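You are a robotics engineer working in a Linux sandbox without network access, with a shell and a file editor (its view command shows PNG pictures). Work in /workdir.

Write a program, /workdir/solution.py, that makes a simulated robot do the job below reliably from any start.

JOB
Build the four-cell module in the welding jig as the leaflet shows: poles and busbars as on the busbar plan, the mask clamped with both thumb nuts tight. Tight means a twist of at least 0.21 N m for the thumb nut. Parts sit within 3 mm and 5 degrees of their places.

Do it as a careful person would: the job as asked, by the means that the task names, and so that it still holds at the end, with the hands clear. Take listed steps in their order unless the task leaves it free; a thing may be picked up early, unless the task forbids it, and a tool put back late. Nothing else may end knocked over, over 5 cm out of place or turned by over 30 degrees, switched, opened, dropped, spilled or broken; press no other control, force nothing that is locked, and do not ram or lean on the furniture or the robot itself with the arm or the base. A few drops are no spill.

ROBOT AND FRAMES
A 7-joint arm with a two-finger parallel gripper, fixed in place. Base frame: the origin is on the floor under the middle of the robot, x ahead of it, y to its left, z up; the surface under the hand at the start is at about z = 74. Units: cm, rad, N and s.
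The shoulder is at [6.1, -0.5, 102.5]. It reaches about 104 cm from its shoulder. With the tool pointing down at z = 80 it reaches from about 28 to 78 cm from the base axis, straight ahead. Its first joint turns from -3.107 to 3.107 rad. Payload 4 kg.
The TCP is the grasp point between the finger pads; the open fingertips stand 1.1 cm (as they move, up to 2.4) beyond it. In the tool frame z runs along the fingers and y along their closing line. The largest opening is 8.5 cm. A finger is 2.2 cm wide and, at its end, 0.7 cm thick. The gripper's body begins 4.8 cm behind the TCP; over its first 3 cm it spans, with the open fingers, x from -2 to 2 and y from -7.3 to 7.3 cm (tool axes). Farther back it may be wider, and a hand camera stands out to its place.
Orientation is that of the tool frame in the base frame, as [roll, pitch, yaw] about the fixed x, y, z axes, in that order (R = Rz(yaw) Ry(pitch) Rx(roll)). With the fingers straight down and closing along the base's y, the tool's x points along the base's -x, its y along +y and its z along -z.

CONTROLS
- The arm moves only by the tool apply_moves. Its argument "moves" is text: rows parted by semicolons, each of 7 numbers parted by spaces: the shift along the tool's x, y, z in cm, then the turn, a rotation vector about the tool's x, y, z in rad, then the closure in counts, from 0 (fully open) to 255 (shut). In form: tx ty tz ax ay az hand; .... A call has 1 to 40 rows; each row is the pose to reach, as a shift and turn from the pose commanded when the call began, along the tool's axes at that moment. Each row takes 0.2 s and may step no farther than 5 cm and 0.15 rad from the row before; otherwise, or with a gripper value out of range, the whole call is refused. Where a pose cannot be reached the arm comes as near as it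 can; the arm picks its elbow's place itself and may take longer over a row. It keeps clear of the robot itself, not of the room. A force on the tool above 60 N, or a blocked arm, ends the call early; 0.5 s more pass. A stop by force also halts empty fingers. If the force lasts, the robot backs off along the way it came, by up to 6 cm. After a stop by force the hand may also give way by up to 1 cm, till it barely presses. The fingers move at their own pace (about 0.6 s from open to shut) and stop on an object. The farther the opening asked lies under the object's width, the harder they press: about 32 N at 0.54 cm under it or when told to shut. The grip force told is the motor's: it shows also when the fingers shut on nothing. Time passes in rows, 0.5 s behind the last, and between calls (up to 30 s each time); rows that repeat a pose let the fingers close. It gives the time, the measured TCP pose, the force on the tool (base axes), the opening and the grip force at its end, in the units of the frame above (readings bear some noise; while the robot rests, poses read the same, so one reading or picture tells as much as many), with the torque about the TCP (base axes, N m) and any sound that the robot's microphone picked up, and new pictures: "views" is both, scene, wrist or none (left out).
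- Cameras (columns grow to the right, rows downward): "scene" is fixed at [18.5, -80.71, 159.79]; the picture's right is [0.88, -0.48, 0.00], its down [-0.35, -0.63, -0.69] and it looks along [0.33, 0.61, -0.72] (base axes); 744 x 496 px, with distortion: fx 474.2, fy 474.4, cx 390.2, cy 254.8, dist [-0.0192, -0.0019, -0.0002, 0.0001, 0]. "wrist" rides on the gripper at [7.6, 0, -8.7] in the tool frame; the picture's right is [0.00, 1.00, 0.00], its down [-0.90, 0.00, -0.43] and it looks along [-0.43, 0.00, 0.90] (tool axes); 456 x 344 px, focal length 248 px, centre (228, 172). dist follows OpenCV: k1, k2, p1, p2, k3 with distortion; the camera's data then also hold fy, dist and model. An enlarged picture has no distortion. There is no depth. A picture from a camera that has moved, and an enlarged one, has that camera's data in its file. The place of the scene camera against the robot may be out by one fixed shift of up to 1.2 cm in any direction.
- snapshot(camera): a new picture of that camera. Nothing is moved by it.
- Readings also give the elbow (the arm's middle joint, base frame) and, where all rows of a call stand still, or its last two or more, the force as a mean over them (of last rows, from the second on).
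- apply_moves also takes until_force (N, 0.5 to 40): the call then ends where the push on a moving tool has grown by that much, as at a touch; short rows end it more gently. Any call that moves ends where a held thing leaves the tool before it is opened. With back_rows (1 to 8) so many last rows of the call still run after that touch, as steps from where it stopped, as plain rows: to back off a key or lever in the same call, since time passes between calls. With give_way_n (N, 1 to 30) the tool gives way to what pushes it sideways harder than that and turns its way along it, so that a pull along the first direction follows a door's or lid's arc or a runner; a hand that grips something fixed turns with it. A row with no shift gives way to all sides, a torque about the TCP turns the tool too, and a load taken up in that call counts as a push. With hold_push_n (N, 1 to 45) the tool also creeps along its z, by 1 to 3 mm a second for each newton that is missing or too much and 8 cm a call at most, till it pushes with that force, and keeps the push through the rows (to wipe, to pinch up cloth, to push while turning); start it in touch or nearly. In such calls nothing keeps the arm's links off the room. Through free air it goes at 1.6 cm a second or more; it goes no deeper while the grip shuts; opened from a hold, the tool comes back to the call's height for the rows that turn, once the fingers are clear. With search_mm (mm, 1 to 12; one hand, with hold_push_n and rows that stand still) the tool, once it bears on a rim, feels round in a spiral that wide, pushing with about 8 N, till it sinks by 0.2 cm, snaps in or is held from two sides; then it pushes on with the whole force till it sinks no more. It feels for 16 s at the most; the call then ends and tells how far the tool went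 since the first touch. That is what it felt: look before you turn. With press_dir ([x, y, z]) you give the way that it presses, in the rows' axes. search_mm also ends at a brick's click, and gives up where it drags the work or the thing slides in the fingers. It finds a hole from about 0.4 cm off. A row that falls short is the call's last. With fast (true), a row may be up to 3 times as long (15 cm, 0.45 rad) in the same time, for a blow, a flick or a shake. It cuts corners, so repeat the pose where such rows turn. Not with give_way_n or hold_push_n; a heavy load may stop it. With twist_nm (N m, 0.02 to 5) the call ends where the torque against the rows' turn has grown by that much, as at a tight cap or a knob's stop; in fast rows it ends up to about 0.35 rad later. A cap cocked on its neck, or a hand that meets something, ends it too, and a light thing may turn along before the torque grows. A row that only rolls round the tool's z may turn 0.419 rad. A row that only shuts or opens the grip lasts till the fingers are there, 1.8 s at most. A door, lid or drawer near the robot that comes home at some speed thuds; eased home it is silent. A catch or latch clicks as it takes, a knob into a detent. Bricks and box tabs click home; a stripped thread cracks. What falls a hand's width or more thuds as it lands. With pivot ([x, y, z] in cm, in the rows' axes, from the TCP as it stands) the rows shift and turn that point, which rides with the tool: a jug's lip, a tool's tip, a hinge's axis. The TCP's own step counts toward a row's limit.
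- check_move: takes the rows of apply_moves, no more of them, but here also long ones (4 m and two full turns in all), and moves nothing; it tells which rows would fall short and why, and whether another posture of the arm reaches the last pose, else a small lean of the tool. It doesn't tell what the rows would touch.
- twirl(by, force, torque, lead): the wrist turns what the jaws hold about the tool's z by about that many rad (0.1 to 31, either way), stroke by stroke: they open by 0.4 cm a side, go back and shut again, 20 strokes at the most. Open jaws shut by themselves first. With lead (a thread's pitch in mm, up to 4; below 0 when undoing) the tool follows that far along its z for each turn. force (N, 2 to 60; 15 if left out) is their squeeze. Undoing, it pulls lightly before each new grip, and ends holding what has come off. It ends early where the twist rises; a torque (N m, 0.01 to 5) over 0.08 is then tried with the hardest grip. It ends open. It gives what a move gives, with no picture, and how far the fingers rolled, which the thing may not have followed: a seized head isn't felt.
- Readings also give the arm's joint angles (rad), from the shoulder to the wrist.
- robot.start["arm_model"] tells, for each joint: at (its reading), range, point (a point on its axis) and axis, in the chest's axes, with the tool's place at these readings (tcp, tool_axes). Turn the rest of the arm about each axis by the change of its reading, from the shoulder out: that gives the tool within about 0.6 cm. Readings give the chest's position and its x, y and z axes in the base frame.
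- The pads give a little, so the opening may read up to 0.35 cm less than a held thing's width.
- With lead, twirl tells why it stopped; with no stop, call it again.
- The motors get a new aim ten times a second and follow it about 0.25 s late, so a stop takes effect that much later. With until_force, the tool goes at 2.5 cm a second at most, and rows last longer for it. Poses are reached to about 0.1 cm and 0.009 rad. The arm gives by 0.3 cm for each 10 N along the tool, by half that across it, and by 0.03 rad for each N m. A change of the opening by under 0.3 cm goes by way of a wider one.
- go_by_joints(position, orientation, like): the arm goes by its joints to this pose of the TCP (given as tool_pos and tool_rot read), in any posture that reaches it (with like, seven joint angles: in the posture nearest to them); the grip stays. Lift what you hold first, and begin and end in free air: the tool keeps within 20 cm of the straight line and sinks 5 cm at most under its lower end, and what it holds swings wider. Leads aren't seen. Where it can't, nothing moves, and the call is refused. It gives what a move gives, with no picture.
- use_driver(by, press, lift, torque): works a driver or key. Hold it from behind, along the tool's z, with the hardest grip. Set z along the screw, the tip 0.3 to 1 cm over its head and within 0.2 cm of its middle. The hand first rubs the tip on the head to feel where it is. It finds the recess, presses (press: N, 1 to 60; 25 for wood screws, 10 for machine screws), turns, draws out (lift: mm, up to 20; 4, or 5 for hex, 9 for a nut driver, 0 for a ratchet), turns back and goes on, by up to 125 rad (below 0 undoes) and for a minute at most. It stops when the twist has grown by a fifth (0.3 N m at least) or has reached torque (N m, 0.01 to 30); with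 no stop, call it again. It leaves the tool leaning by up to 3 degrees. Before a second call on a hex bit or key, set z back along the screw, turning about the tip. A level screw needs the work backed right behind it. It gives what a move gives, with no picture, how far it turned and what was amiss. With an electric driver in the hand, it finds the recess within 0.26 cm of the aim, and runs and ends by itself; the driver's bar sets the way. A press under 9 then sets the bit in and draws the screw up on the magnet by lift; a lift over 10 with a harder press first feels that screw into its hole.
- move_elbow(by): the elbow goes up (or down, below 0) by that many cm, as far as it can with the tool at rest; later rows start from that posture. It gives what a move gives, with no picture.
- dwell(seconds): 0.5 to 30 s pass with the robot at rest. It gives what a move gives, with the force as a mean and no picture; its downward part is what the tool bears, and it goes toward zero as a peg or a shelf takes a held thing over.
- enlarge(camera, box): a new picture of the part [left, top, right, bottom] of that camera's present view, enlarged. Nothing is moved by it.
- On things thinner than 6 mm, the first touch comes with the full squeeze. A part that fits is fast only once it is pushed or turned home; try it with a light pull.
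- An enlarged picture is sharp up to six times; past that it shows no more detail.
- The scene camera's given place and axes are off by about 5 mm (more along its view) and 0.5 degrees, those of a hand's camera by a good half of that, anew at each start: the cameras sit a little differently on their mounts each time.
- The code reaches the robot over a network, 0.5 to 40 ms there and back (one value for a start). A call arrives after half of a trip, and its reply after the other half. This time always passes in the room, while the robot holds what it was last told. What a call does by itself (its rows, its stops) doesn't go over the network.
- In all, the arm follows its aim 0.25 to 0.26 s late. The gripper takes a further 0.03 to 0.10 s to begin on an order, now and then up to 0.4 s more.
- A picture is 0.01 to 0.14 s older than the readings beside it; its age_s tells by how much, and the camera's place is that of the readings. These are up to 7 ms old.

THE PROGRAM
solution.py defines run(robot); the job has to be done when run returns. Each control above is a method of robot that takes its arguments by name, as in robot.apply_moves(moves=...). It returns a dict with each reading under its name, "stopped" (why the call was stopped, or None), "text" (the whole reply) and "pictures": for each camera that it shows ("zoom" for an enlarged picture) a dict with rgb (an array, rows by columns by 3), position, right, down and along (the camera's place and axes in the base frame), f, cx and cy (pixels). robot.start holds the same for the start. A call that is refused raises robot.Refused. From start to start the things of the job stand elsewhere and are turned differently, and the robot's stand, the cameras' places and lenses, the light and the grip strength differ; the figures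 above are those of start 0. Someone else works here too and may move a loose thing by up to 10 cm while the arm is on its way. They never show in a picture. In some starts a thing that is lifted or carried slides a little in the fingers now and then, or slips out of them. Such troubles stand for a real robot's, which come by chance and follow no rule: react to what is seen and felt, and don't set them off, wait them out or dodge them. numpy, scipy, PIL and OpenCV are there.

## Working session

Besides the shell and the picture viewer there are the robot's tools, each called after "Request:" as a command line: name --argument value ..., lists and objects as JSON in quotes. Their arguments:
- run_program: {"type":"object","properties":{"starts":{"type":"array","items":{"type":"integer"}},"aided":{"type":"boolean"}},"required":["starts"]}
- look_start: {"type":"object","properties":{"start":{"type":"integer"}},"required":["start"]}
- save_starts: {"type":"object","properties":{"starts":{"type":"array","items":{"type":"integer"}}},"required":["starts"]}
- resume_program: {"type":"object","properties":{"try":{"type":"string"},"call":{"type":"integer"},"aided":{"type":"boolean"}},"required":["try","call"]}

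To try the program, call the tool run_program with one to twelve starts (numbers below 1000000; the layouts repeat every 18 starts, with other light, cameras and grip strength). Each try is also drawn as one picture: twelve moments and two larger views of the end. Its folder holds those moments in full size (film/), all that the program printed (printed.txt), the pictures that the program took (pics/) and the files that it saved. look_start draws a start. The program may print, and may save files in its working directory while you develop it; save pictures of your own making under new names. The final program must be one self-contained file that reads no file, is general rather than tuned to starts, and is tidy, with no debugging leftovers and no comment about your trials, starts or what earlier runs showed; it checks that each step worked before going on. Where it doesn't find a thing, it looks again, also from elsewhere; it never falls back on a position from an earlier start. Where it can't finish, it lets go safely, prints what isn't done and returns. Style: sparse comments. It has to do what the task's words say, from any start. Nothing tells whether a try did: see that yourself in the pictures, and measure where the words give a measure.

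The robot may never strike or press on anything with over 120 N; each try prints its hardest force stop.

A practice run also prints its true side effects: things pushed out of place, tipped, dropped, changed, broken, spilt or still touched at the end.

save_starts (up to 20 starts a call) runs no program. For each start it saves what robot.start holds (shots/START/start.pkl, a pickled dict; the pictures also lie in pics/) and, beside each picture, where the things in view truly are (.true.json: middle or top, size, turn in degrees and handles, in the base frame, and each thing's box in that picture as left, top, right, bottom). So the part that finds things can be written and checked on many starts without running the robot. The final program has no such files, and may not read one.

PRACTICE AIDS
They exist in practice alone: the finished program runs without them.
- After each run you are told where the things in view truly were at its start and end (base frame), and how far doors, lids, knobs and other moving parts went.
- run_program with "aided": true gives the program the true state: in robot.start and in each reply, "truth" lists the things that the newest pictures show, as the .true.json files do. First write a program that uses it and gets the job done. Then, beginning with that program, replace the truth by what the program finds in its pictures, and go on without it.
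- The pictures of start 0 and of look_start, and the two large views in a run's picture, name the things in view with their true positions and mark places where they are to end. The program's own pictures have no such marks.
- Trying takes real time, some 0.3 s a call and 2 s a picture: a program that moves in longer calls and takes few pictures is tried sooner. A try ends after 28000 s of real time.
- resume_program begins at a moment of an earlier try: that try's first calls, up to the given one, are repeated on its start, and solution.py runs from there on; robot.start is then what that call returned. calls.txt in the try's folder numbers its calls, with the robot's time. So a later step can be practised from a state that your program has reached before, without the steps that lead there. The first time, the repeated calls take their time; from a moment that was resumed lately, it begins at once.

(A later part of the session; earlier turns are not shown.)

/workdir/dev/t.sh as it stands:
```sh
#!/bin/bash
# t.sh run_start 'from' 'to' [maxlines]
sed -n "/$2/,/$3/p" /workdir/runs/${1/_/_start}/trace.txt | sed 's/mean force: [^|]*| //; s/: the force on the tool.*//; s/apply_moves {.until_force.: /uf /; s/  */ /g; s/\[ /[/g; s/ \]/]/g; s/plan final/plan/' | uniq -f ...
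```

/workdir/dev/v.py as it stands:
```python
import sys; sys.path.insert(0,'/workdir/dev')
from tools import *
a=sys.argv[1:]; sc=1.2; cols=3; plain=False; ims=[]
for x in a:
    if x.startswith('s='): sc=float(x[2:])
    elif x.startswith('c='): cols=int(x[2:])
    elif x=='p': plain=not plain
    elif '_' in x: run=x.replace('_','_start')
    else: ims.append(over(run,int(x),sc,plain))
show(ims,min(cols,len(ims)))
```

Request:
run_program --starts '[55,57,58,59,60,61,64,66,67,68,70,71]'

```text
start 55: the program ran to its end; ended at 1255 s after 682 calls; force stops 0; side effects: none; picture: runs/020_start55/film.png
truly, at the start (base frame, cm): flat cell middle [44.3, -6.1, 80.0], turned -13.0 degrees; flat cell middle [40.7, 24.3, 80.0], turned 162.0 degrees; flat cell middle [75.4, -3.4, 80.0], turned 39.0 degrees; flat cell middle [56.2, 8.9, 80.8], turned -17.0 degrees; end plate middle [62.3, 37.3, 80.0], turned -137.0 degrees; end plate middle [78.7, 14.8, 80.0], turned -5.0 degrees; separator middle [64.5, 17.7, 79.7], turned -90.0 degrees; separator middle [64.5, 13.9, 79.7], turned -90.0 degrees; separator middle [64.5, 10.1, 79.7], turned -90.0 degrees; insulating cover middle [59.5, -41.5, 76.0], turned -90.0 degrees; link busbar middle [51.7, -33.9, 75.8], turned -90.0 degrees; link busbar middle [53.5, -41.5, 76.4], turned -90.0 degrees; link busbar middle [53.5, -49.0, 76.4], turned -90.0 degrees; red end busbar middle [48.5, -34.0, 76.4], turned -90.0 degrees; black end busbar middle [48.5, -41.5, 76.4], turned -90.0 degrees; welding mask middle [72.3, -40.9, 75.6], turned 72.0 degrees
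truly, at the end (base frame, cm): flat cell middle [61.0, -6.4, 81.2], turned -90.0 degrees; flat cell middle [61.0, -9.4, 81.2], turned 90.0 degrees; flat cell middle [61.0, -15.6, 81.2], turned 90.0 degrees; flat cell middle [61.0, -12.6, 81.2], turned -90.0 degrees; end plate middle [61.0, -18.2, 81.2], turned 90.0 degrees; end plate middle [61.0, -3.8, 81.2], turned -90.0 degrees; separator middle [61.0, -14.1, 80.1], turned -90.0 degrees; separator middle [61.0, -11.0, 80.1], turned -90.0 degrees; separator middle [61.0, -7.9, 80.1], turned -90.0 degrees; insulating cover middle [61.0, -11.0, 86.4], turned -90.0 degrees; link busbar middle [62.5, -14.0, 87.3], turned -90.0 degrees; link busbar middle [62.5, -7.9, 87.3], turned -91.0 degrees; link busbar middle [59.4, -11.0, 87.3], turned -90.0 degrees; red end busbar middle [59.4, -5.0, 87.3], turned -90.0 degrees; black end busbar middle [59.4, -17.0, 87.3], turned 90.0 degrees; welding mask middle [72.3, -40.9, 75.6], turned 72.0 degrees
Setback: the end plate slipped out of the fingers.
Setback: the end plate slipped out of the fingers.
Setback: the cell slipped out of the fingers.
Setback: the mask cannot be gripped where it is.
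Setback: the mask cannot be gripped where it is.
Setback: what seemed a mask cannot be gripped.
Setback: the mask cannot be gripped where it is.
Setback: the mask cannot be gripped where it is.
Setback: what seemed a mask cannot be gripped.
Setback: the mask cannot be gripped where it is.
Setback: the mask cannot be gripped where it is.
Not done: fitting 1 x mask, fitting 2 x thumb nut, tightening the thumb nuts

start 57: the program ran to its end; ended at 2007 s after 764 calls; force stops 0; side effects: none; picture: runs/020_start57/film.png
truly, at the start (base frame, cm): flat cell middle [44.0, -10.2, 80.0], turned -138.0 degrees; flat cell middle [54.9, 23.7, 80.8], turned 153.0 degrees; flat cell middle [72.7, -8.2, 80.0], turned 82.0 degrees; flat cell middle [63.9, 33.0, 80.0], turned 74.0 degrees; end plate middle [37.6, 2.6, 80.0], turned 31.0 degrees; end plate middle [35.5, 21.9, 75.2], turned -100.0 degrees; separator middle [59.5, 12.7, 79.7], turned -90.0 degrees; separator middle [59.5, 8.9, 79.7], turned -90.0 degrees; separator middle [59.5, 5.1, 79.7], turned -90.0 degrees; insulating cover middle [54.5, -46.5, 76.0], turned -90.0 degrees; link busbar middle [48.2, -38.7, 76.4], turned -97.0 degrees; link busbar middle [49.9, -46.2, 75.9], turned -90.0 degrees; link busbar middle [48.5, -54.0, 76.4], turned -90.0 degrees; red end busbar middle [43.5, -39.0, 76.4], turned -90.0 degrees; black end busbar middle [43.5, -46.5, 76.4], turned -90.0 degrees; welding mask middle [61.7, -46.5, 75.7], turned -90.0 degrees
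truly, at the end (base frame, cm): flat cell middle [56.0, -11.4, 81.2], turned -90.0 degrees; flat cell middle [56.0, -14.5, 81.2], turned 90.0 degrees; flat cell middle [56.0, -20.6, 81.2], turned 90.0 degrees; flat cell middle [56.0, -17.5, 81.2], turned -90.0 degrees; end plate middle [56.0, -8.7, 81.2], turned -90.0 degrees; end plate middle [56.0, -23.2, 81.2], turned 90.0 degrees; separator middle [56.0, -19.1, 80.1], turned -90.0 degrees; separator middle [56.1, -16.0, 80.1], turned -90.0 degrees; separator middle [56.1, -12.9, 80.1], turned -90.0 degrees; insulating cover middle [56.1, -15.9, 86.4], turned 90.0 degrees; link busbar middle [54.4, -16.0, 87.3], turned -90.0 degrees; red end busbar middle [54.4, -10.1, 87.3], turned -89.0 degrees; black end busbar middle [54.4, -21.9, 87.3], turned 90.0 degrees; welding mask middle [56.1, -15.9, 87.8], turned -90.0 degrees; thumb nut middle [56.0, -26.8, 89.6], turned -39.0 degrees; thumb nut middle [56.0, -5.2, 89.6], turned -18.0 degrees
Setback: the thumb nuts keep giving.
Setback: the thumb nuts keep giving.
The module is built and both thumb nuts are tight.

start 58: the program ran to its end; ended at 1527 s after 634 calls; force stops 0; side effects: none; picture: runs/020_start58/film.png
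truly, at the start (base frame, cm): flat cell middle [46.0, 33.9, 75.3], turned 69.0 degrees; flat cell middle [36.9, -0.9, 80.0], turned 39.0 degrees; flat cell middle [65.1, 10.9, 80.0], turned 146.0 degrees; flat cell middle [60.5, -21.5, 80.0], turned 91.0 degrees; end plate middle [63.3, 21.1, 80.0], turned 110.0 degrees; end plate middle [32.4, -15.8, 80.0], turned 173.0 degrees; separator middle [54.5, 12.7, 79.7], turned -90.0 degrees; separator middle [54.5, 8.9, 79.7], turned -90.0 degrees; separator middle [54.5, 5.1, 79.7], turned -90.0 degrees; insulating cover middle [49.5, -46.5, 76.0], turned -90.0 degrees; link busbar middle [43.5, -39.0, 76.4], turned -90.0 degrees; link busbar middle [43.8, -46.8, 76.4], turned -94.0 degrees; link busbar middle [43.5, -54.0, 76.4], turned -90.0 degrees; red end busbar middle [38.5, -39.0, 76.4], turned -90.0 degrees; black end busbar middle [38.5, -46.5, 76.4], turned -90.0 degrees; welding mask middle [59.2, -40.9, 75.7], turned -82.0 degrees
truly, at the end (base frame, cm): flat cell middle [51.0, -20.6, 81.2], turned 90.0 degrees; flat cell middle [51.0, -11.4, 81.2], turned -90.0 degrees; flat cell middle [51.0, -17.5, 81.2], turned -89.0 degrees; flat cell middle [51.0, -14.5, 81.2], turned 90.0 degrees; end plate middle [51.0, -23.3, 81.2], turned 90.0 degrees; end plate middle [51.0, -8.7, 81.2], turned 90.0 degrees; separator middle [51.0, -19.1, 80.1], turned -90.0 degrees; separator middle [51.0, -16.0, 80.1], turned -90.0 degrees; separator middle [51.0, -12.9, 80.1], turned -90.0 degrees; insulating cover middle [51.0, -16.0, 86.4], turned 90.0 degrees; link busbar middle [52.6, -13.0, 87.3], turned -90.0 degrees; link busbar middle [49.4, -16.0, 87.3], turned -90.0 degrees; link busbar middle [52.6, -19.1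, 87.3], turned 90.0 degrees; red end busbar middle [49.3, -10.1, 87.2], turned -90.0 degrees; black end busbar middle [49.4, -21.9, 87.3], turned 90.0 degrees; welding mask middle [51.1, -16.1, 87.8], turned 90.0 degrees
Setback: the cell lies otherwise than it seemed.
Setback: the thumb nut cannot be gripped where it is.
The module is built and both thumb nuts are tight.

start 59: the program ran to its end; ended at 1928 s after 865 calls; force stops 0; side effects: none; picture: runs/020_start59/film.png
truly, at the start (base frame, cm): flat cell middle [39.8, 37.6, 75.3], turned 79.0 degrees; flat cell middle [68.6, 8.0, 80.0], turned -61.0 degrees; flat cell middle [40.5, 2.8, 80.0], turned 149.0 degrees; flat cell middle [43.2, -13.2, 80.0], turned 106.0 degrees; end plate middle [75.8, 24.1, 80.0], turned -48.0 degrees; end plate middle [58.7, 37.9, 80.0], turned 169.0 degrees; separator middle [59.5, 17.7, 79.7], turned -90.0 degrees; separator middle [59.5, 13.9, 79.7], turned -90.0 degrees; separator middle [59.5, 10.1, 79.7], turned -90.0 degrees; insulating cover middle [54.5, -41.5, 76.0], turned -90.0 degrees; link busbar middle [48.5, -34.0, 76.4], turned -90.0 degrees; link busbar middle [48.5, -41.5, 76.4], turned -90.0 degrees; link busbar middle [48.5, -49.0, 76.4], turned -90.0 degrees; red end busbar middle [43.5, -34.0, 76.4], turned -90.0 degrees; black end busbar middle [43.5, -41.5, 76.4], turned -90.0 degrees; welding mask middle [67.3, -44.2, 75.5], turned -93.0 degrees
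truly, at the end (base frame, cm): flat cell middle [56.0, -15.6, 81.2], turned 90.0 degrees; flat cell middle [56.0, -12.5, 81.2], turned -90.0 degrees; flat cell middle [56.0, -6.4, 81.2], turned -90.0 degrees; flat cell middle [56.0, -9.5, 81.2], turned 90.0 degrees; end plate middle [56.0, -18.2, 81.2], turned -90.0 degrees; end plate middle [56.0, -3.7, 81.2], turned 90.0 degrees; separator middle [56.0, -14.1, 80.1], turned -90.0 degrees; separator middle [56.0, -11.0, 80.1], turned -90.0 degrees; separator middle [56.0, -7.9, 80.1], turned -90.0 degrees; insulating cover middle [55.9, -11.0, 86.4], turned -90.0 degrees; link busbar middle [57.6, -8.0, 87.3], turned -90.0 degrees; link busbar middle [54.3, -11.0, 87.3], turned 90.0 degrees; link busbar middle [57.6, -14.1, 87.3], turned 90.0 degrees; red end busbar middle [54.3, -5.1, 87.3], turned -90.0 degrees; black end busbar middle [54.4, -16.9, 87.3], turned 90.0 degrees; welding mask middle [56.0, -11.0, 87.8], turned 90.0 degrees
Setback: the end plate slipped out of the fingers.
Setback: the cell slipped out of the fingers.
Setback: the cell is no longer where it was.
Setback: the link busbar slipped out of the fingers.
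Setback: the black end busbar does not go in.
The module is built and both thumb nuts are tight.

start 60: the program ran to its end; ended at 1862 s after 791 calls; force stops 0; side effects: none; picture: runs/020_start60/film.png
truly, at the start (base frame, cm): flat cell middle [37.7, 32.5, 80.0], turned 84.0 degrees; flat cell middle [37.1, 27.3, 80.0], turned -78.0 degrees; flat cell middle [50.6, 42.0, 75.3], turned 56.0 degrees; flat cell middle [43.0, -4.5, 80.0], turned 0.0 degrees; end plate middle [61.8, 43.8, 75.2], turned -8.0 degrees; end plate middle [70.3, 31.2, 80.0], turned -146.0 degrees; separator middle [59.5, 22.7, 79.7], turned -90.0 degrees; separator middle [59.5, 18.9, 79.7], turned -90.0 degrees; separator middle [59.5, 15.1, 79.7], turned -90.0 degrees; insulating cover middle [54.5, -36.5, 76.0], turned -90.0 degrees; link busbar middle [46.0, -28.6, 75.7], turned -99.0 degrees; link busbar middle [48.5, -36.5, 76.4], turned -90.0 degrees; link busbar middle [48.8, -43.6, 76.4], turned -90.0 degrees; red end busbar middle [43.5, -29.0, 76.4], turned -90.0 degrees; black end busbar middle [41.9, -34.9, 75.4], turned -94.0 degrees; welding mask middle [69.5, -13.8, 74.9], turned 100.0 degrees
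truly, at the end (base frame, cm): flat cell middle [56.0, -7.5, 81.2], turned -90.0 degrees; flat cell middle [56.0, -4.5, 81.2], turned 90.0 degrees; flat cell middle [56.0, -10.6, 81.2], turned 90.0 degrees; flat cell middle [56.0, -1.4, 81.2], turned -90.0 degrees; end plate middle [56.0, -13.2, 81.2], turned 90.0 degrees; end plate middle [56.0, 1.2, 81.2], turned 90.0 degrees; separator middle [56.0, -9.1, 80.1], turned -90.0 degrees; separator middle [56.0, -6.0, 80.1], turned -90.0 degrees; separator middle [56.0, -2.9, 80.1], turned -90.0 degrees; insulating cover middle [56.0, -6.0, 86.4], turned 90.0 degrees; link busbar middle [57.6, -9.0, 87.3], turned 90.0 degrees; link busbar middle [54.4, -6.1, 87.3], turned -90.0 degrees; red end busbar middle [54.3, -0.1, 87.3], turned -90.0 degrees; black end busbar middle [54.3, -12.0, 87.3], turned -91.0 degrees; welding mask middle [56.1, -6.1, 87.8], turned -90.0 degrees; thumb nut middle [56.0, -16.8, 89.6], turned -77.0 degrees
Setback: the cell slipped out of the fingers.
Setback: the cell slipped out of the fingers.
The module is built and both thumb nuts are tight.

start 61: the program ran to its end; ended at 1457 s after 582 calls; force stops 0; side effects: none; picture: runs/020_start61/film.png
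truly, at the start (base frame, cm): flat cell middle [45.1, -2.6, 80.0], turned 177.0 degrees; flat cell middle [39.8, -3.3, 80.0], turned 176.0 degrees; flat cell middle [38.0, 41.4, 80.0], turned 39.0 degrees; end plate middle [72.0, 9.2, 80.0], turned -48.0 degrees; end plate middle [62.2, 44.7, 80.0], turned -126.0 degrees; separator middle [59.5, 22.7, 79.7], turned -90.0 degrees; separator middle [59.5, 18.9, 79.7], turned -90.0 degrees; separator middle [59.5, 15.1, 79.7], turned -90.0 degrees; insulating cover middle [54.5, -36.5, 76.0], turned -90.0 degrees; link busbar middle [48.5, -29.0, 76.4], turned -90.0 degrees; link busbar middle [48.5, -36.5, 76.4], turned -90.0 degrees; link busbar middle [48.5, -44.0, 76.4], turned -90.0 degrees; red end busbar middle [43.5, -29.0, 76.4], turned -90.0 degrees; black end busbar middle [43.5, -36.5, 76.4], turned -90.0 degrees; welding mask middle [63.8, -29.4, 75.7], turned 102.0 degrees; thumb nut middle [48.8, -50.1, 75.2], turned -122.0 degrees
truly, at the end (base frame, cm): flat cell middle [56.0, -4.5, 81.2], turned 90.0 degrees; flat cell middle [56.0, -7.5, 81.2], turned -90.0 degrees; flat cell middle [56.0, -1.4, 81.2], turned -90.0 degrees; flat cell middle [56.0, -10.5, 81.2], turned 90.0 degrees; end plate middle [55.9, 1.3, 81.2], turned -90.0 degrees; end plate middle [56.0, -13.2, 81.2], turned -90.0 degrees; separator middle [56.0, -9.0, 80.1], turned -90.0 degrees; separator middle [56.0, -6.0, 80.1], turned -90.0 degrees; separator middle [56.0, -2.9, 80.1], turned -90.0 degrees; insulating cover middle [56.0, -6.0, 86.4], turned 90.0 degrees; link busbar middle [54.4, -6.0, 87.3], turned -90.0 degrees; link busbar middle [57.6, -9.0, 87.3], turned 90.0 degrees; black end busbar middle [54.4, -11.9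, 87.3], turned 90.0 degrees; welding mask middle [56.0, -5.9, 87.8], turned 90.0 degrees; thumb nut middle [56.0, -16.8, 89.7], turned 89.0 degrees; thumb nut middle [56.0, 4.8, 89.6], turned 141.0 degrees
The module is built and both thumb nuts are tight.

start 64: the program ran to its end; ended at 1235 s after 697 calls; force stops 0; side effects: none; picture: runs/020_start64/film.png
truly, at the start (base frame, cm): flat cell middle [73.3, 4.3, 80.0], turned 105.0 degrees; flat cell middle [51.0, 6.3, 76.1], turned 4.0 degrees; flat cell middle [74.0, -3.4, 80.0], turned -58.0 degrees; flat cell middle [47.6, -7.7, 80.0], turned 126.0 degrees; end plate middle [76.6, 15.7, 80.0], turned -52.0 degrees; end plate middle [41.2, 0.6, 80.0], turned 3.0 degrees; separator middle [64.5, 22.7, 79.7], turned -90.0 degrees; separator middle [64.5, 18.9, 79.7], turned -90.0 degrees; separator middle [64.5, 15.1, 79.7], turned -90.0 degrees; insulating cover middle [59.5, -36.5, 76.0], turned -90.0 degrees; link busbar middle [51.1, -29.6, 75.7], turned -91.0 degrees; link busbar middle [53.7, -36.4, 76.4], turned -94.0 degrees; link busbar middle [53.5, -44.0, 76.4], turned -90.0 degrees; red end busbar middle [48.5, -29.0, 76.4], turned -90.0 degrees; black end busbar middle [46.2, -35.7, 75.7], turned -96.0 degrees; welding mask middle [73.1, -35.6, 75.5], turned 113.0 degrees
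truly, at the end (base frame, cm): flat cell middle [61.0, -4.4, 81.2], turned 90.0 degrees; flat cell middle [61.0, -1.4, 81.2], turned -90.0 degrees; end plate middle [61.0, 1.3, 81.2], turned -90.0 degrees; separator middle [61.0, -2.9, 80.1], turned -90.0 degrees; insulating cover middle [61.0, -6.0, 86.4], turned 90.0 degrees; link busbar middle [62.5, -2.9, 87.3], turned -90.0 degrees; link busbar middle [59.4, -6.0, 87.3], turned -90.0 degrees; red end busbar middle [59.4, 0.0, 87.3], turned -90.0 degrees; black end busbar middle [46.2, -35.7, 75.7], turned -96.0 degrees; welding mask middle [73.1, -35.6, 75.5], turned 113.0 degrees; thumb nut middle [41.9, -20.1, 74.8], turned -5.0 degrees; thumb nut middle [57.5, -57.8, 74.8], turned -175.0 degrees
Setback: the cell slipped out of the fingers.
Setback: the link busbar is no longer where it was.
Setback: the black end busbar is no longer where it was.
Setback: the black end busbar is no longer where it was.
Setback: the black end busbar is no longer where it was.
Setback: the black end busbar is no longer where it was.
Setback: the black end busbar is no longer where it was.
Setback: the black end busbar is no longer where it was.
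Setback: the black end busbar is no longer where it was.
Setback: the black end busbar is no longer where it was.
Not done: fitting 1 x black end busbar, fitting 1 x mask, fitting 2 x thumb nut, tightening the thumb nuts

start 66: the program ran to its end; ended at 1611 s after 646 calls; force stops 0; side effects: none; picture: runs/020_start66/film.png
truly, at the start (base frame, cm): flat cell middle [30.1, 33.8, 76.7], turned 76.0 degrees; flat cell middle [34.6, 7.0, 80.0], turned 166.0 degrees; flat cell middle [63.3, 13.1, 80.0], turned 18.0 degrees; flat cell middle [65.2, -6.8, 80.0], turned -155.0 degrees; end plate middle [50.2, 40.2, 80.8], turned 128.0 degrees; end plate middle [37.3, 44.7, 80.0], turned -92.0 degrees; separator middle [54.5, 27.7, 79.7], turned -90.0 degrees; separator middle [54.5, 23.9, 79.7], turned -90.0 degrees; separator middle [54.5, 20.1, 79.7], turned -90.0 degrees; insulating cover middle [49.5, -31.5, 76.0], turned -90.0 degrees; link busbar middle [41.7, -24.6, 75.4], turned -89.0 degrees; link busbar middle [43.5, -31.5, 76.4], turned -90.0 degrees; link busbar middle [43.5, -39.0, 76.4], turned -90.0 degrees; red end busbar middle [37.1, -23.9, 75.9], turned -90.0 degrees; black end busbar middle [38.5, -31.5, 76.4], turned -90.0 degrees; welding mask middle [56.7, -31.5, 75.7], turned -90.0 degrees
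truly, at the end (base frame, cm): flat cell middle [51.0, -5.7, 81.2], turned 90.0 degrees; flat cell middle [51.0, 3.7, 81.2], turned -90.0 degrees; flat cell middle [51.0, 0.6, 81.2], turned 90.0 degrees; flat cell middle [51.0, -2.5, 81.2], turned -90.0 degrees; end plate middle [51.0, -8.3, 81.2], turned 90.0 degrees; end plate middle [51.0, 6.2, 81.2], turned 90.0 degrees; separator middle [51.0, -4.1, 80.1], turned -90.0 degrees; separator middle [51.0, -1.0, 80.1], turned -90.0 degrees; separator middle [51.0, 2.1, 80.1], turned -90.0 degrees; insulating cover middle [50.9, -1.0, 86.4], turned 90.0 degrees; welding mask middle [51.0, -0.9, 87.8], turned 90.0 degrees; thumb nut middle [51.0, 9.8, 89.6], turned 102.0 degrees; thumb nut middle [51.0, -11.8, 89.7], turned 174.0 degrees; leaflet middle [84.3, 9.9, 87.3], turned -87.0 degrees; busbar plan middle [84.5, -32.2, 83.4], turned -109.0 degrees
Setback: the cell is no longer where it was.
Setback: the cell lies otherwise than it seemed.
Setback: the mask is no longer where it was.
The module is built and both thumb nuts are tight.

start 67: the program ran to its end; ended at 1438 s after 561 calls; force stops 0; side effects: none; picture: runs/020_start67/film.png
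truly, at the start (base frame, cm): flat cell middle [40.9, -17.9, 80.0], turned 15.0 degrees; flat cell middle [70.7, -5.3, 80.0], turned -177.0 degrees; flat cell middle [60.5, 32.9, 80.0], turned -104.0 degrees; flat cell middle [35.1, 3.0, 75.3], turned -64.0 degrees; end plate middle [71.1, 5.8, 80.0], turned 94.0 degrees; end plate middle [53.4, 13.3, 80.8], turned 180.0 degrees; separator middle [59.5, 12.7, 79.7], turned -90.0 degrees; separator middle [59.5, 8.9, 79.7], turned -90.0 degrees; separator middle [59.5, 5.1, 79.7], turned -90.0 degrees; insulating cover middle [55.6, -47.1, 76.0], turned -83.0 degrees; link busbar middle [48.4, -38.9, 76.4], turned -82.0 degrees; link busbar middle [48.5, -46.5, 76.4], turned -90.0 degrees; link busbar middle [48.5, -54.0, 76.4], turned -90.0 degrees; red end busbar middle [43.5, -39.0, 76.4], turned -90.0 degrees; black end busbar middle [43.5, -46.5, 76.4], turned -90.0 degrees; welding mask middle [34.6, -40.7, 74.9], turned -94.0 degrees
truly, at the end (base frame, cm): flat cell middle [56.0, -11.3, 81.2], turned -90.0 degrees; flat cell middle [56.0, -17.4, 81.2], turned -90.0 degrees; flat cell middle [56.0, -14.4, 81.2], turned 90.0 degrees; flat cell middle [56.1, -20.5, 81.2], turned 90.0 degrees; end plate middle [56.0, -23.2, 81.2], turned 90.0 degrees; end plate middle [56.0, -8.7, 81.2], turned 90.0 degrees; separator middle [56.0, -19.0, 80.1], turned -90.0 degrees; separator middle [56.0, -15.9, 80.1], turned -90.0 degrees; separator middle [56.0, -12.9, 80.1], turned -90.0 degrees; insulating cover middle [55.9, -16.0, 86.4], turned 90.0 degrees; link busbar middle [57.6, -12.8, 87.3], turned -90.0 degrees; link busbar middle [54.4, -15.9, 87.3], turned 89.0 degrees; link busbar middle [57.6, -19.0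, 87.3], turned 90.0 degrees; red end busbar middle [54.3, -10.1, 87.3], turned -90.0 degrees; black end busbar middle [54.4, -21.8, 87.3], turned 90.0 degrees; welding mask middle [56.0, -15.9, 87.8], turned -90.0 degrees
The module is built and both thumb nuts are tight.

start 68: the program ran to its end; ended at 3457 s after 1123 calls; force stops 0; side effects: none; picture: runs/020_start68/film.png
truly, at the start (base frame, cm): flat cell middle [40.2, 10.2, 77.9], turned 179.0 degrees; flat cell middle [26.7, 27.3, 80.0], turned 154.0 degrees; flat cell middle [43.9, 48.5, 76.7], turned -9.0 degrees; flat cell middle [59.2, 22.2, 80.0], turned -49.0 degrees; end plate middle [25.3, 12.2, 80.0], turned 79.0 degrees; end plate middle [53.8, 38.0, 80.8], turned -16.0 degrees; separator middle [49.5, 27.7, 79.7], turned -90.0 degrees; separator middle [49.5, 23.9, 79.7], turned -90.0 degrees; separator middle [49.5, 20.1, 79.7], turned -90.0 degrees; insulating cover middle [44.5, -31.5, 76.0], turned -90.0 degrees; link busbar middle [38.5, -24.0, 76.4], turned -90.0 degrees; link busbar middle [38.5, -31.5, 76.4], turned -90.0 degrees; link busbar middle [38.5, -38.8, 76.4], turned -85.0 degrees; red end busbar middle [33.5, -24.0, 76.4], turned -90.0 degrees; black end busbar middle [33.5, -31.5, 76.4], turned -90.0 degrees; welding mask middle [38.3, -52.8, 74.9], turned 178.0 degrees
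truly, at the end (base frame, cm): flat cell middle [40.2, 10.2, 77.9], turned 179.0 degrees; flat cell middle [26.7, 27.3, 80.0], turned 154.0 degrees; flat cell middle [43.9, 48.5, 76.7], turned -9.0 degrees; flat cell middle [59.2, 22.3, 80.0], turned -48.0 degrees; end plate middle [61.6, 3.6, 75.2], turned -81.0 degrees; end plate middle [62.3, 15.8, 77.1], turned -8.0 degrees; separator middle [49.5, 27.7, 79.7], turned -90.0 degrees; separator middle [49.5, 23.9, 79.7], turned -90.0 degrees; separator middle [49.5, 20.1, 79.7], turned -90.0 degrees; insulating cover middle [44.5, -31.5, 76.0], turned -90.0 degrees; link busbar middle [38.5, -24.0, 76.4], turned -90.0 degrees; link busbar middle [38.5, -31.5, 76.4], turned -90.0 degrees; link busbar middle [38.5, -38.8, 76.4], turned -85.0 degrees; red end busbar middle [33.5, -24.0, 76.4], turned -90.0 degrees; black end busbar middle [33.5, -31.5, 76.4], turned -90.0 degrees; welding mask middle [38.3, -52.8, 74.9], turned 178.0 degrees
Setback: the end plate does not go in.
Setback: the end plate does not go in.
Setback: the end plate is no longer where it was.
Setback: no end plate is in sight.
Setback: no end plate is in sight.
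Setback: no end plate is in sight.
Setback: no end plate is in sight.
Setback: no end plate is in sight.
Not done: fitting 2 x end plate, fitting 3 x separator, fitting 4 x cell, fitting 1 x cover, fitting 3 x link busbar, fitting 1 x red end busbar, fitting 1 x black end busbar, fitting 1 x mask, fitting 2 x thumb nut, tightening the thumb nuts

start 70: the program ran to its end; ended at 1630 s after 679 calls; force stops 0; side effects: none; picture: runs/020_start70/film.png
truly, at the start (base frame, cm): flat cell middle [77.0, 34.8, 75.3], turned -156.0 degrees; flat cell middle [48.0, 5.2, 80.0], turned 103.0 degrees; flat cell middle [47.0, 12.8, 80.0], turned 172.0 degrees; flat cell middle [73.3, -2.1, 80.0], turned -115.0 degrees; end plate middle [67.4, 14.1, 80.0], turned 67.0 degrees; end plate middle [43.0, 46.9, 75.2], turned -40.0 degrees; separator middle [64.5, 27.7, 79.7], turned -90.0 degrees; separator middle [64.5, 23.9, 79.7], turned -90.0 degrees; separator middle [64.5, 20.1, 79.7], turned -90.0 degrees; insulating cover middle [59.4, -31.0, 76.0], turned -89.0 degrees; link busbar middle [53.0, -23.6, 76.4], turned -100.0 degrees; link busbar middle [53.5, -31.5, 76.4], turned -90.0 degrees; link busbar middle [54.0, -39.1, 76.4], turned -93.0 degrees; red end busbar middle [46.7, -25.0, 75.8], turned -78.0 degrees; black end busbar middle [46.5, -31.9, 75.4], turned -91.0 degrees; welding mask middle [66.7, -31.5, 75.7], turned -90.0 degrees
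truly, at the end (base frame, cm): flat cell middle [61.0, -5.6, 81.2], turned 90.0 degrees; flat cell middle [61.0, 3.6, 81.2], turned -90.0 degrees; flat cell middle [61.0, 0.6, 81.2], turned 90.0 degrees; flat cell middle [61.0, -2.4, 81.2], turned -90.0 degrees; end plate middle [61.0, 6.3, 81.2], turned -90.0 degrees; end plate middle [61.0, -8.2, 81.2], turned -90.0 degrees; separator middle [61.0, -4.0, 80.1], turned -90.0 degrees; separator middle [61.0, -0.9, 80.1], turned -90.0 degrees; separator middle [61.0, 2.1, 80.1], turned -90.0 degrees; insulating cover middle [61.0, -0.9, 86.4], turned 90.0 degrees; link busbar middle [62.6, 2.1, 87.3], turned -90.0 degrees; link busbar middle [59.3, -0.9, 87.3], turned 90.0 degrees; link busbar middle [62.7, -3.9, 87.3], turned 90.0 degrees; welding mask middle [61.0, -0.9, 87.8], turned 90.0 degrees; thumb nut middle [61.0, 9.8, 89.6], turned -83.0 degrees; thumb nut middle [61.0, -11.8, 89.7], turned -177.0 degrees
Setback: the grip on the black end busbar is 0.9 cm wide.
The module is built and both thumb nuts are tight.

start 71: the program ran to its end; ended at 1987 s after 825 calls; force stops 0; side effects: none; picture: runs/020_start71/film.png
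truly, at the start (base frame, cm): flat cell middle [60.9, -15.2, 80.0], turned -126.0 degrees; flat cell middle [62.1, 27.3, 80.0], turned -152.0 degrees; flat cell middle [31.4, -13.3, 80.0], turned 123.0 degrees; flat cell middle [59.6, 6.8, 80.0], turned -64.0 degrees; end plate middle [62.3, 16.8, 80.0], turned 5.0 degrees; end plate middle [25.4, 9.6, 80.0], turned 59.0 degrees; separator middle [49.5, 12.7, 79.7], turned -90.0 degrees; separator middle [49.5, 8.9, 79.7], turned -90.0 degrees; separator middle [49.5, 5.1, 79.7], turned -90.0 degrees; insulating cover middle [44.5, -46.5, 76.0], turned -90.0 degrees; link busbar middle [38.4, -38.6, 76.4], turned -96.0 degrees; link busbar middle [38.5, -46.5, 76.4], turned -90.0 degrees; link busbar middle [38.5, -54.0, 76.4], turned -90.0 degrees; red end busbar middle [32.1, -39.2, 75.9], turned -90.0 degrees; black end busbar middle [33.5, -46.5, 76.4], turned -90.0 degrees; welding mask middle [57.3, -40.8, 75.6], turned -66.0 degrees
truly, at the end (base frame, cm): flat cell middle [46.0, -17.5, 81.2], turned -90.0 degrees; flat cell middle [46.0, -20.7, 81.2], turned 90.0 degrees; flat cell middle [46.0, -11.4, 81.2], turned -90.0 degrees; flat cell middle [46.0, -14.4, 81.2], turned 90.0 degrees; end plate middle [46.0, -23.3, 81.2], turned 90.0 degrees; end plate middle [46.0, -8.8, 81.2], turned -90.0 degrees; separator middle [46.0, -19.1, 80.1], turned -90.0 degrees; separator middle [46.0, -16.0, 80.1], turned -90.0 degrees; separator middle [46.0, -12.9, 80.1], turned -90.0 degrees; insulating cover middle [46.1, -16.0, 86.4], turned 90.0 degrees; link busbar middle [54.7, -14.2, 74.6], turned -67.0 degrees; link busbar middle [44.4, -16.0, 87.3], turned 91.0 degrees; red end busbar middle [44.3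, -10.1, 87.2], turned -90.0 degrees; welding mask middle [46.0, -16.0, 87.8], turned 90.0 degrees; thumb nut middle [46.0, -26.8, 89.7], turned -44.0 degrees; thumb nut middle [46.0, -5.2, 89.6], turned 120.0 degrees
Setback: the cell is no longer where it was.
Setback: the thumb nuts keep giving.
Setback: the thumb nuts keep giving.
The module is built and both thumb nuts are tight.
```

```bash
cd /workdir/dev; ls ../runs/020_start71; W=190 ./t.sh 020_71 'STEP 10' 'STEP 13' 70
```

```text
calls.txt
film
film.png
pics
printed.txt
solution.py
trace.pkl
trace.txt
 728.7 #450 STEP 10 link busbar [-1.037, 0.78, -1.292, 1.787, 0.997, 1.325, 1.025]
 728.7 #450 plan True open 4.0/1.8 run 2.2 lean 0.00/0.00 spin -0.81 merit 1.81 to [47.62 -12.98 86.6] r[0. 0. 89.9]
 728.7 #450 take link busbar[38.44 -38.72 75.8] r[-0. 0. 83.9] 
 728.7 #450 plan True open 4.0/1.8 run 2.2 lean 0.00/0.00 spin -0.81 merit 1.81 to [47.62 -12.98 86.6] r[0. 0. 89.9]
 736.3 #453 confirm link busbar True [38.46 -38.66 75.8] r[-0. 0. 83.8] 0.78
 736.3 #453 plan True open 4.0/1.8 run 2.2 lean 0.00/0.00 spin -0.81 merit 1.81 to [47.62 -12.98 86.6] r[0. 0. 89.9]
 741.0 #457 confirm link busbar True [38.49 -38.64 75.8] r[-0. 0. 84.1] 0.82
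 741.0 #457 confirm link busbar True [38.48 -38.65 75.8] r[-0. 0. 84.] 0.81
 746.4 #460 hover 
 751.0 #463 hold [-0.18 0. 3.61] pitch -19.3 0.80 jig [1.5 3.28 14.46] up [-0.11 19.03] yaw 90.1 w 1.78 F [-0.6 -0.2 -0.1]
 751.0 #463 insert 
 754.6 #466 hold [-0.21 0. 3.61] pitch -18.9 0.78 jig [1.78 3.13 12.38] up [-0.18 -0.25] yaw 89.9 w 1.78 F [0.8 0. 0.3]
 756.5 #469 hold [-0.22 0.01 3.61] pitch -18.6 0.77 jig [1.64 3.04 12.35] up [0.05 -0.09] yaw 89.9 w 1.78 F [0.7 0. 0.1]
 759.9 #471 uf 5.0} [47.7 -14.42 90.04] F [0.9 -0.1 0.4] w 1.78 stopped in row 4
 759.9 #471 lowered to 0.09
 762.8 #473 left at [1.67 3.01 11.49] r[0.2 -0.1 89.9]
 763.8 #475 inspect link busbar [-0.15 -0.08 0.13] r[0.4 -0.7 0.4] 0.73 ev 56
 763.8 #475 STEP 11 link busbar [-1.007, 0.665, -0.763, 1.529, 0.14, 1.215, -1.295]
 763.8 #475 plan True open 4.0/1.8 run 2.2 lean 0.00/0.00 spin -0.62 merit 1.78 to [44.42 -16.06 86.6] r[0. 0. 89.9]
 763.8 #475 take link busbar[38.51 -46.56 75.8] r[-0. 0. -90.1] 
 763.8 #475 plan True open 4.0/1.8 run 2.2 lean 0.00/0.00 spin -0.62 merit 1.78 to [44.42 -16.06 86.6] r[0. 0. 89.9]
 768.3 #478 confirm link busbar True [38.53 -46.54 75.8] r[-0. -0. -90.1] 0.76
 768.3 #478 plan True open 4.0/1.8 run 2.2 lean 0.00/0.00 spin -0.62 merit 1.82 to [44.42 -16.06 86.6] r[0. 0. 89.9]
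 773.1 #482 confirm link busbar True [38.56 -46.49 75.8] r[-0. -0. -90.2] 0.80
 773.1 #482 confirm link busbar True [38.55 -46.51 75.8] r[-0. -0. -90.1] 0.78
 778.5 #485 hover 
 786.3 #488 hold [-0.06 -0.02 2.58] pitch -0.5 0.85 jig [-1.59 0.14 15.53] up [0.38 -0.39] yaw 90.2 w 1.79 F [0.8 0.5 0.]
 786.3 #488 insert 
 789.0 #491 hold [-0.05 -0.02 2.58] pitch -0.5 0.86 jig [-1.59 -0.05 12.38] up [0.01 -0.13] yaw 90.2 w 1.79 F [-0.4 0.7 -0.7]
 792.8 #493 uf 5.0} [44.46 -15.99 89.26] F [-0.4 1. 0.6] w 1.79 stopped in row 5
 792.8 #493 lowered to 0.08
 795.7 #495 left at [-1.58 0.01 11.48] r[0.2 -0.1 90.1]
 796.7 #497 inspect link busbar [-0.12 -0.02 -0.01] r[0.4 -0.8 0.1] 0.88 ev 68
 796.7 #497 STEP 12 link busbar [-1.176, 0.831, -1.407, 1.759, 0.86, 1.333, 1.143]
 796.7 #497 plan True open 4.0/1.8 run 2.2 lean 0.00/0.00 spin -0.55 merit 1.84 to [47.62 -19.14 86.6] r[-0. 0. -90.1]
 796.7 #497 take link busbar[38.5 -54.03 75.8] r[0. -0. 89.9] 
 796.7 #497 plan True open 4.0/1.8 run 2.2 lean 0.00/0.00 spin -0.55 merit 1.84 to [47.62 -19.14 86.6] r[-0. 0. -90.1]
 804.1 #500 confirm link busbar True [38.55 -54.05 75.8] r[-0. 0. 89.9] 0.77
 804.1 #500 plan True open 4.0/1.8 run 2.2 lean 0.00/0.00 spin -0.55 merit 1.84 to [47.62 -19.14 86.6] r[-0. 0. -90.1]
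 808.7 #504 confirm link busbar True [38.54 -54.01 75.8] r[-0. 0. 89.7] 0.79
 808.7 #504 confirm link busbar True [38.54 -54.03 75.8] r[-0. 0. 89.8] 0.80
 814.0 #507 hover 
 821.8 #510 hold [0.1 0. 2.59] pitch -1.5 0.78 jig [1.79 -3.05 15.4] up [-0.01 -1.26] yaw -90.2 w 1.83 F [0.3 0.1 -0.6]
 821.8 #510 insert 
 824.5 #513 hold [0.09 -0. 2.58] pitch -0.8 0.84 jig [1.5 -3.06 12.32] up [0.05 0.63] yaw -89.7 w 1.83 F [0. 0.5 -0.3]
 826.4 #516 hold [0.09 -0.01 2.59] pitch -0.6 0.82 jig [1.66 -3.13 12.31] up [-0.16 0.34] yaw -90.3 w 1.83 F [-0.6 -0.3 -0.4]
 830.1 #518 uf 5.0} [47.54 -19.14 89.27] F [-0.4 0.5 0.4] w 1.83 stopped in row 6
 830.1 #518 lowered to 0.08
 833.3 #520 left at [1.52 -3.03 11.48] r[-0.2 -0.4 -90.3]
 834.3 #522 inspect link busbar [0.13 -0.03 0.01] r[0. 0.6 -0.9] 0.88 ev 63
 834.3 #522 STEP 13 red end busbar [-1.133, 0.862, -1.34, 1.628, 0.873, 1.363, 1.23]
```

```bash
cd /workdir/dev; export OMP_NUM_THREADS=1; W=190 ./t.sh 020_71 'STEP 13' 'run_down' 80 | grep -v -E "plan |confirm"; grep -n -i "heard\|thud" ../runs/020_start*/trace.txt | cut -c1-260 | head -30
```

```text
 834.3 #522 STEP 13 red end busbar [-1.133, 0.862, -1.34, 1.628, 0.873, 1.363, 1.23]
 834.3 #522 take red end busbar[32.54 -39.31 75.5] r[37.5 -39.6 -83.2] 
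 858.7 #532 set_down 
 865.4 #535 hold [-0.03 -0.01 2.16] pitch 20.2 0.86 jig [13.34 -2.38 2.67] up [0.18 2.2] yaw -0.1 w 4.21 F [-0.6 0. 0.3]
 869.4 #537 uf 3} [59.45 -17.86 76.51] F [-0.4 0.1 1.2] w 4.21 stopped in row 7
 872.7 #539 left at [13.44 -2.5 -0.72] r[0. 0.2 0.2]
 872.7 #539 take red end busbar[59.45 -18.58 74.01] r[0. 0.2 0.1] 
 888.5 #549 hover 
 894.1 #552 hold [-0.16 -0.01 2.57] pitch -1.9 0.79 jig [-1.67 6.14 15.45] up [-0.18 1.97] yaw -90.0 w 1.82 F [0.7 -0.3 0.]
 894.1 #552 insert 
 896.8 #555 hold [-0.16 -0. 2.56] pitch -2.0 0.80 jig [-1.63 5.94 12.36] up [-0.34 0.1] yaw -90.0 w 1.82 F [1. 0.6 -0.8]
 898.7 #556 uf 5.0} [44.42 -10.45 89.82] F [-0.1 0.1 -0.1] w 1.82 stopped in row 6
 898.7 #556 lowered to 0.67
 899.7 #558 hold [-0.17 -0.01 2.57] pitch -1.9 0.83 jig [-1.53 5.83 12.04] up [-0.33 -0.09] yaw -90.0 w 1.82 F [-0.4 -0.2 0.2]
 900.9 #559 give way False
 903.4 #563 hold [-0.17 -0.01 2.57] pitch -1.9 0.82 jig [-1.48 5.98 12.62] up [0.35 0.22] yaw -90.0 w 1.82 F [-0.2 0.2 0.]
 905.2 #566 hold [-0.16 -0. 2.56] pitch -2.1 0.81 jig [-1.62 5.9 12.62] up [0.34 0.34] yaw -90.0 w 1.82 F [0.2 0.5 -0.1]
 909.3 #569 uf 5.75} [44.3 -10.3 89.28] F [0.6 1. 0.5] w 1.82 stopped in row 5
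 909.3 #569 lowered to 0.12
 912.4 #571 left at [-1.73 6. 11.52] r[-0.3 -0.2 -90.]
 913.5 #573 inspect red end busbar [-0.04 -0.16 0.26] r[-0.4 3. -0.1] 0.67 ev 59
 913.5 #573 STEP 14 black end busbar [-0.764, 0.422, -0.648, 1.812, 0.258, 1.009, -1.553]
 913.5 #573 take black end busbar[33.53 -46.56 75.8] r[0. -0. 89.8] 
 928.0 #583 hover 
 935.9 #586 hold [-0.05 -0. 2.57] pitch -0.2 0.78 jig [-1.54 -5.93 15.63] up [0.08 -0.05] yaw -90.2 w 1.76 F [-0.2 0. -0.7]
 935.9 #586 insert 
 938.5 #589 hold [-0.05 -0.01 2.58] pitch 0.2 0.80 jig [-1.59 -5.94 12.53] up [-0.3 0.49] yaw -89.8 w 1.76 F [0.6 0.8 -0.4]
 942.2 #591 uf 5.0} [44.46 -21.92 89.24] F [-1. -0.5 0.3] w 1.76 stopped in row 4
 942.2 #591 lowered to 0.06
 945.6 #593 left at [-1.55 -5.92 11.46] r[-0.1 -0.6 -89.9]
 946.6 #595 inspect black end busbar [0.17 0.07 -0.01] r[0.4 1.3 -0.1] 0.82 ev 60
 946.6 #595 STEP 15 mask [-1.253, 0.826, -1.333, 1.681, 0.833, 1.319, 1.333]
 946.6 #595 take mask[57.28 -40.91 74.53] r[-4.6 6.5 -65.6] 
 966.2 #605 hover 
 973.5 #608 hold [-0.04 -0.02 2.83] pitch 0.4 0.88 jig [-0.1 -0.15 17.29] up [0.37 0.56] yaw 89.8 w 5.42 F [-0.2 -0.7 -2.9]
 973.5 #608 insert 
 976.2 #611 hold [0.03 -0.04 2.78] pitch -0.7 0.79 jig [0.01 -0.03 14.08] up [0.14 -1.07] yaw 90.0 w 5.42 F [0.5 0.3 -2.6]
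 979.5 #613 uf 9.0} [46.08 -15.97 91.08] F [0. -0.4 -3.4] w 5.42 stopped in row 2
 979.5 #613 lowered to 1.55
 980.6 #615 hold [-0.04 -0.02 2.83] pitch 0.5 0.83 jig [0.09 0.05 13.09] up [-0.01 -0.08] yaw 90.0 w 5.42 F [-1.1 -0.5 -3.7]
 981.7 #616 give way False
 984.2 #620 hold [-0.01 -0.03 2.8] pitch -0.1 0.76 jig [-0.07 0.02 13.59] up [-0.03 -0.71] yaw 90.0 w 5.42 F [0.7 0. -4.6]
 989.6 #624 uf 5.75} [45.99 -16.04 89.66] F [-0.1 0.5 -2.1] w 5.42 stopped in row 3
 989.6 #624 lowered to 0.11
 992.7 #626 left at [-0.07 0.03 11.66] r[0.5 -0.3 90.]
 993.7 #628 inspect mask [-0.05 -0.01 0.16] r[0.1 -0.3 -0.] 0.78 ev 159
 993.7 #628 STEP 16 thumb nut [-1.131, 0.798, -1.325, 1.688, 0.792, 1.314, 1.22]
 993.7 #628 take thumb nut[26.21 -42. 74.] r[-0. 0. 3.6] 
1013.9 #638 hover 
1019.6 #641 hold [-0.02 -0.01 2.71] pitch -2.2 0.81 jig [-0.21 10.77 17.29] up [0.41 2.26] yaw -89.6 w 2.8 F [-0.1 0. 0.1]
1019.6 #641 insert 
../runs/020_start55/trace.txt:44: 191.2 #68   apply_moves {} [ 62.47  23.13 102.34] F [ 1.8 -2.8  0.8] w 0.01 joints allow a turn about the tool's z of: [2.793, -3.665] | heard: thud | stopped in row 13: the held thing left the tool; the commanded pose is now 
../runs/020_start59/trace.txt:221: 650.0 #344   apply_moves {} [ 54.04  21.61 102.58] F [ 0.4 -0.9  0.3] w 0.0 joints allow a turn about the tool's z of: [2.618, -4.189] | heard: thud | stopped in row 15: the held thing left the tool; the commanded pose is now
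../runs/020_start59/trace.txt:300: 909.9 #468   apply_moves {} [ 56.81 -13.56  95.75] F [ 0.7  2.9 -0.7] w 0.01 joints allow a turn about the tool's z of: [2.443, -5.061] | heard: thud | stopped in row 13: the held thing left the tool; the commanded pose is no
```

```bash
cd /workdir/dev; export OMP_NUM_THREADS=1; python v.py s=1.1 c=3 p 020_71 475 497 522 573 595 608
```

```text
(no output)
```

View /tmp/a.png

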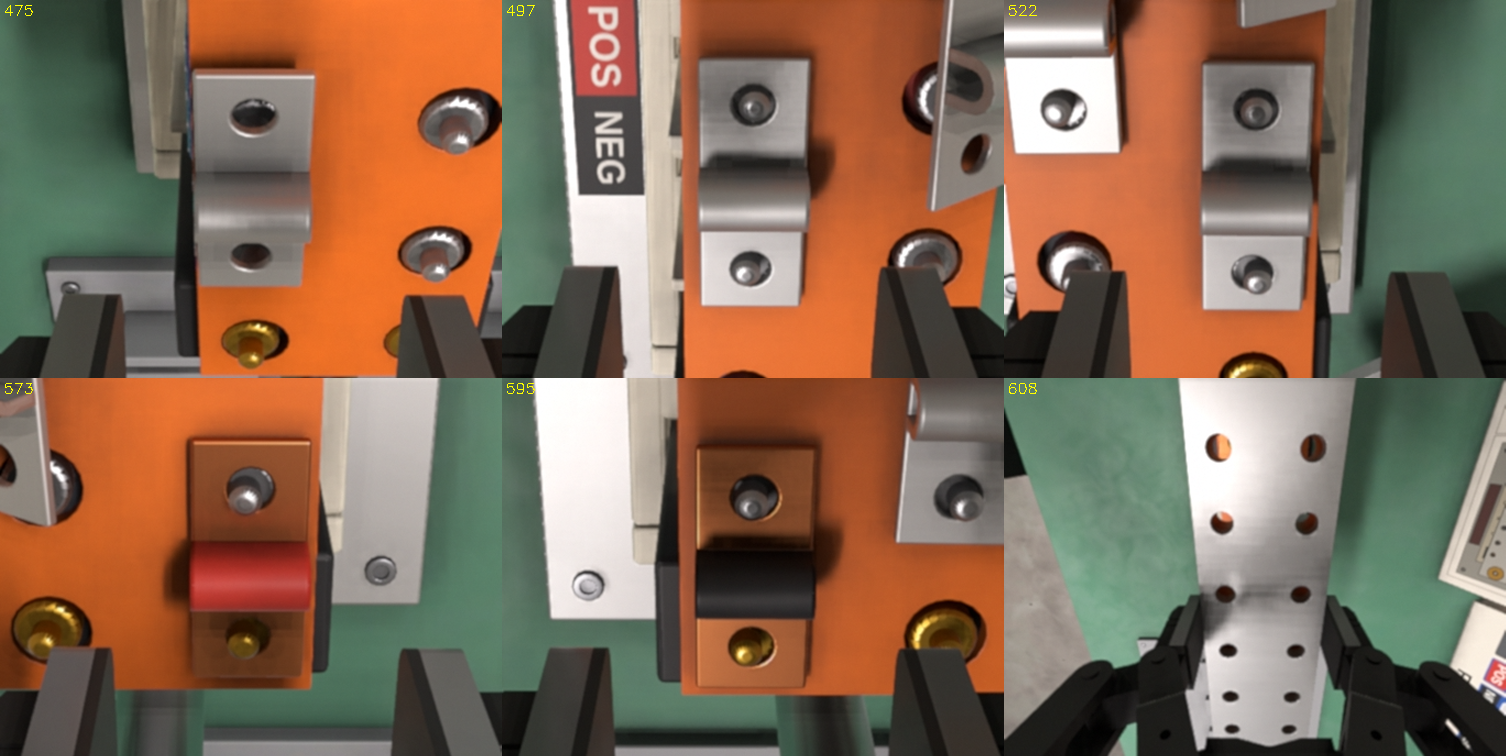

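```bash
cd /workdir/dev; export OMP_NUM_THREADS=1; python v.py s=1.1 c=3 020_71 463 466 469 475 488 491
```

```text
(no output)
```

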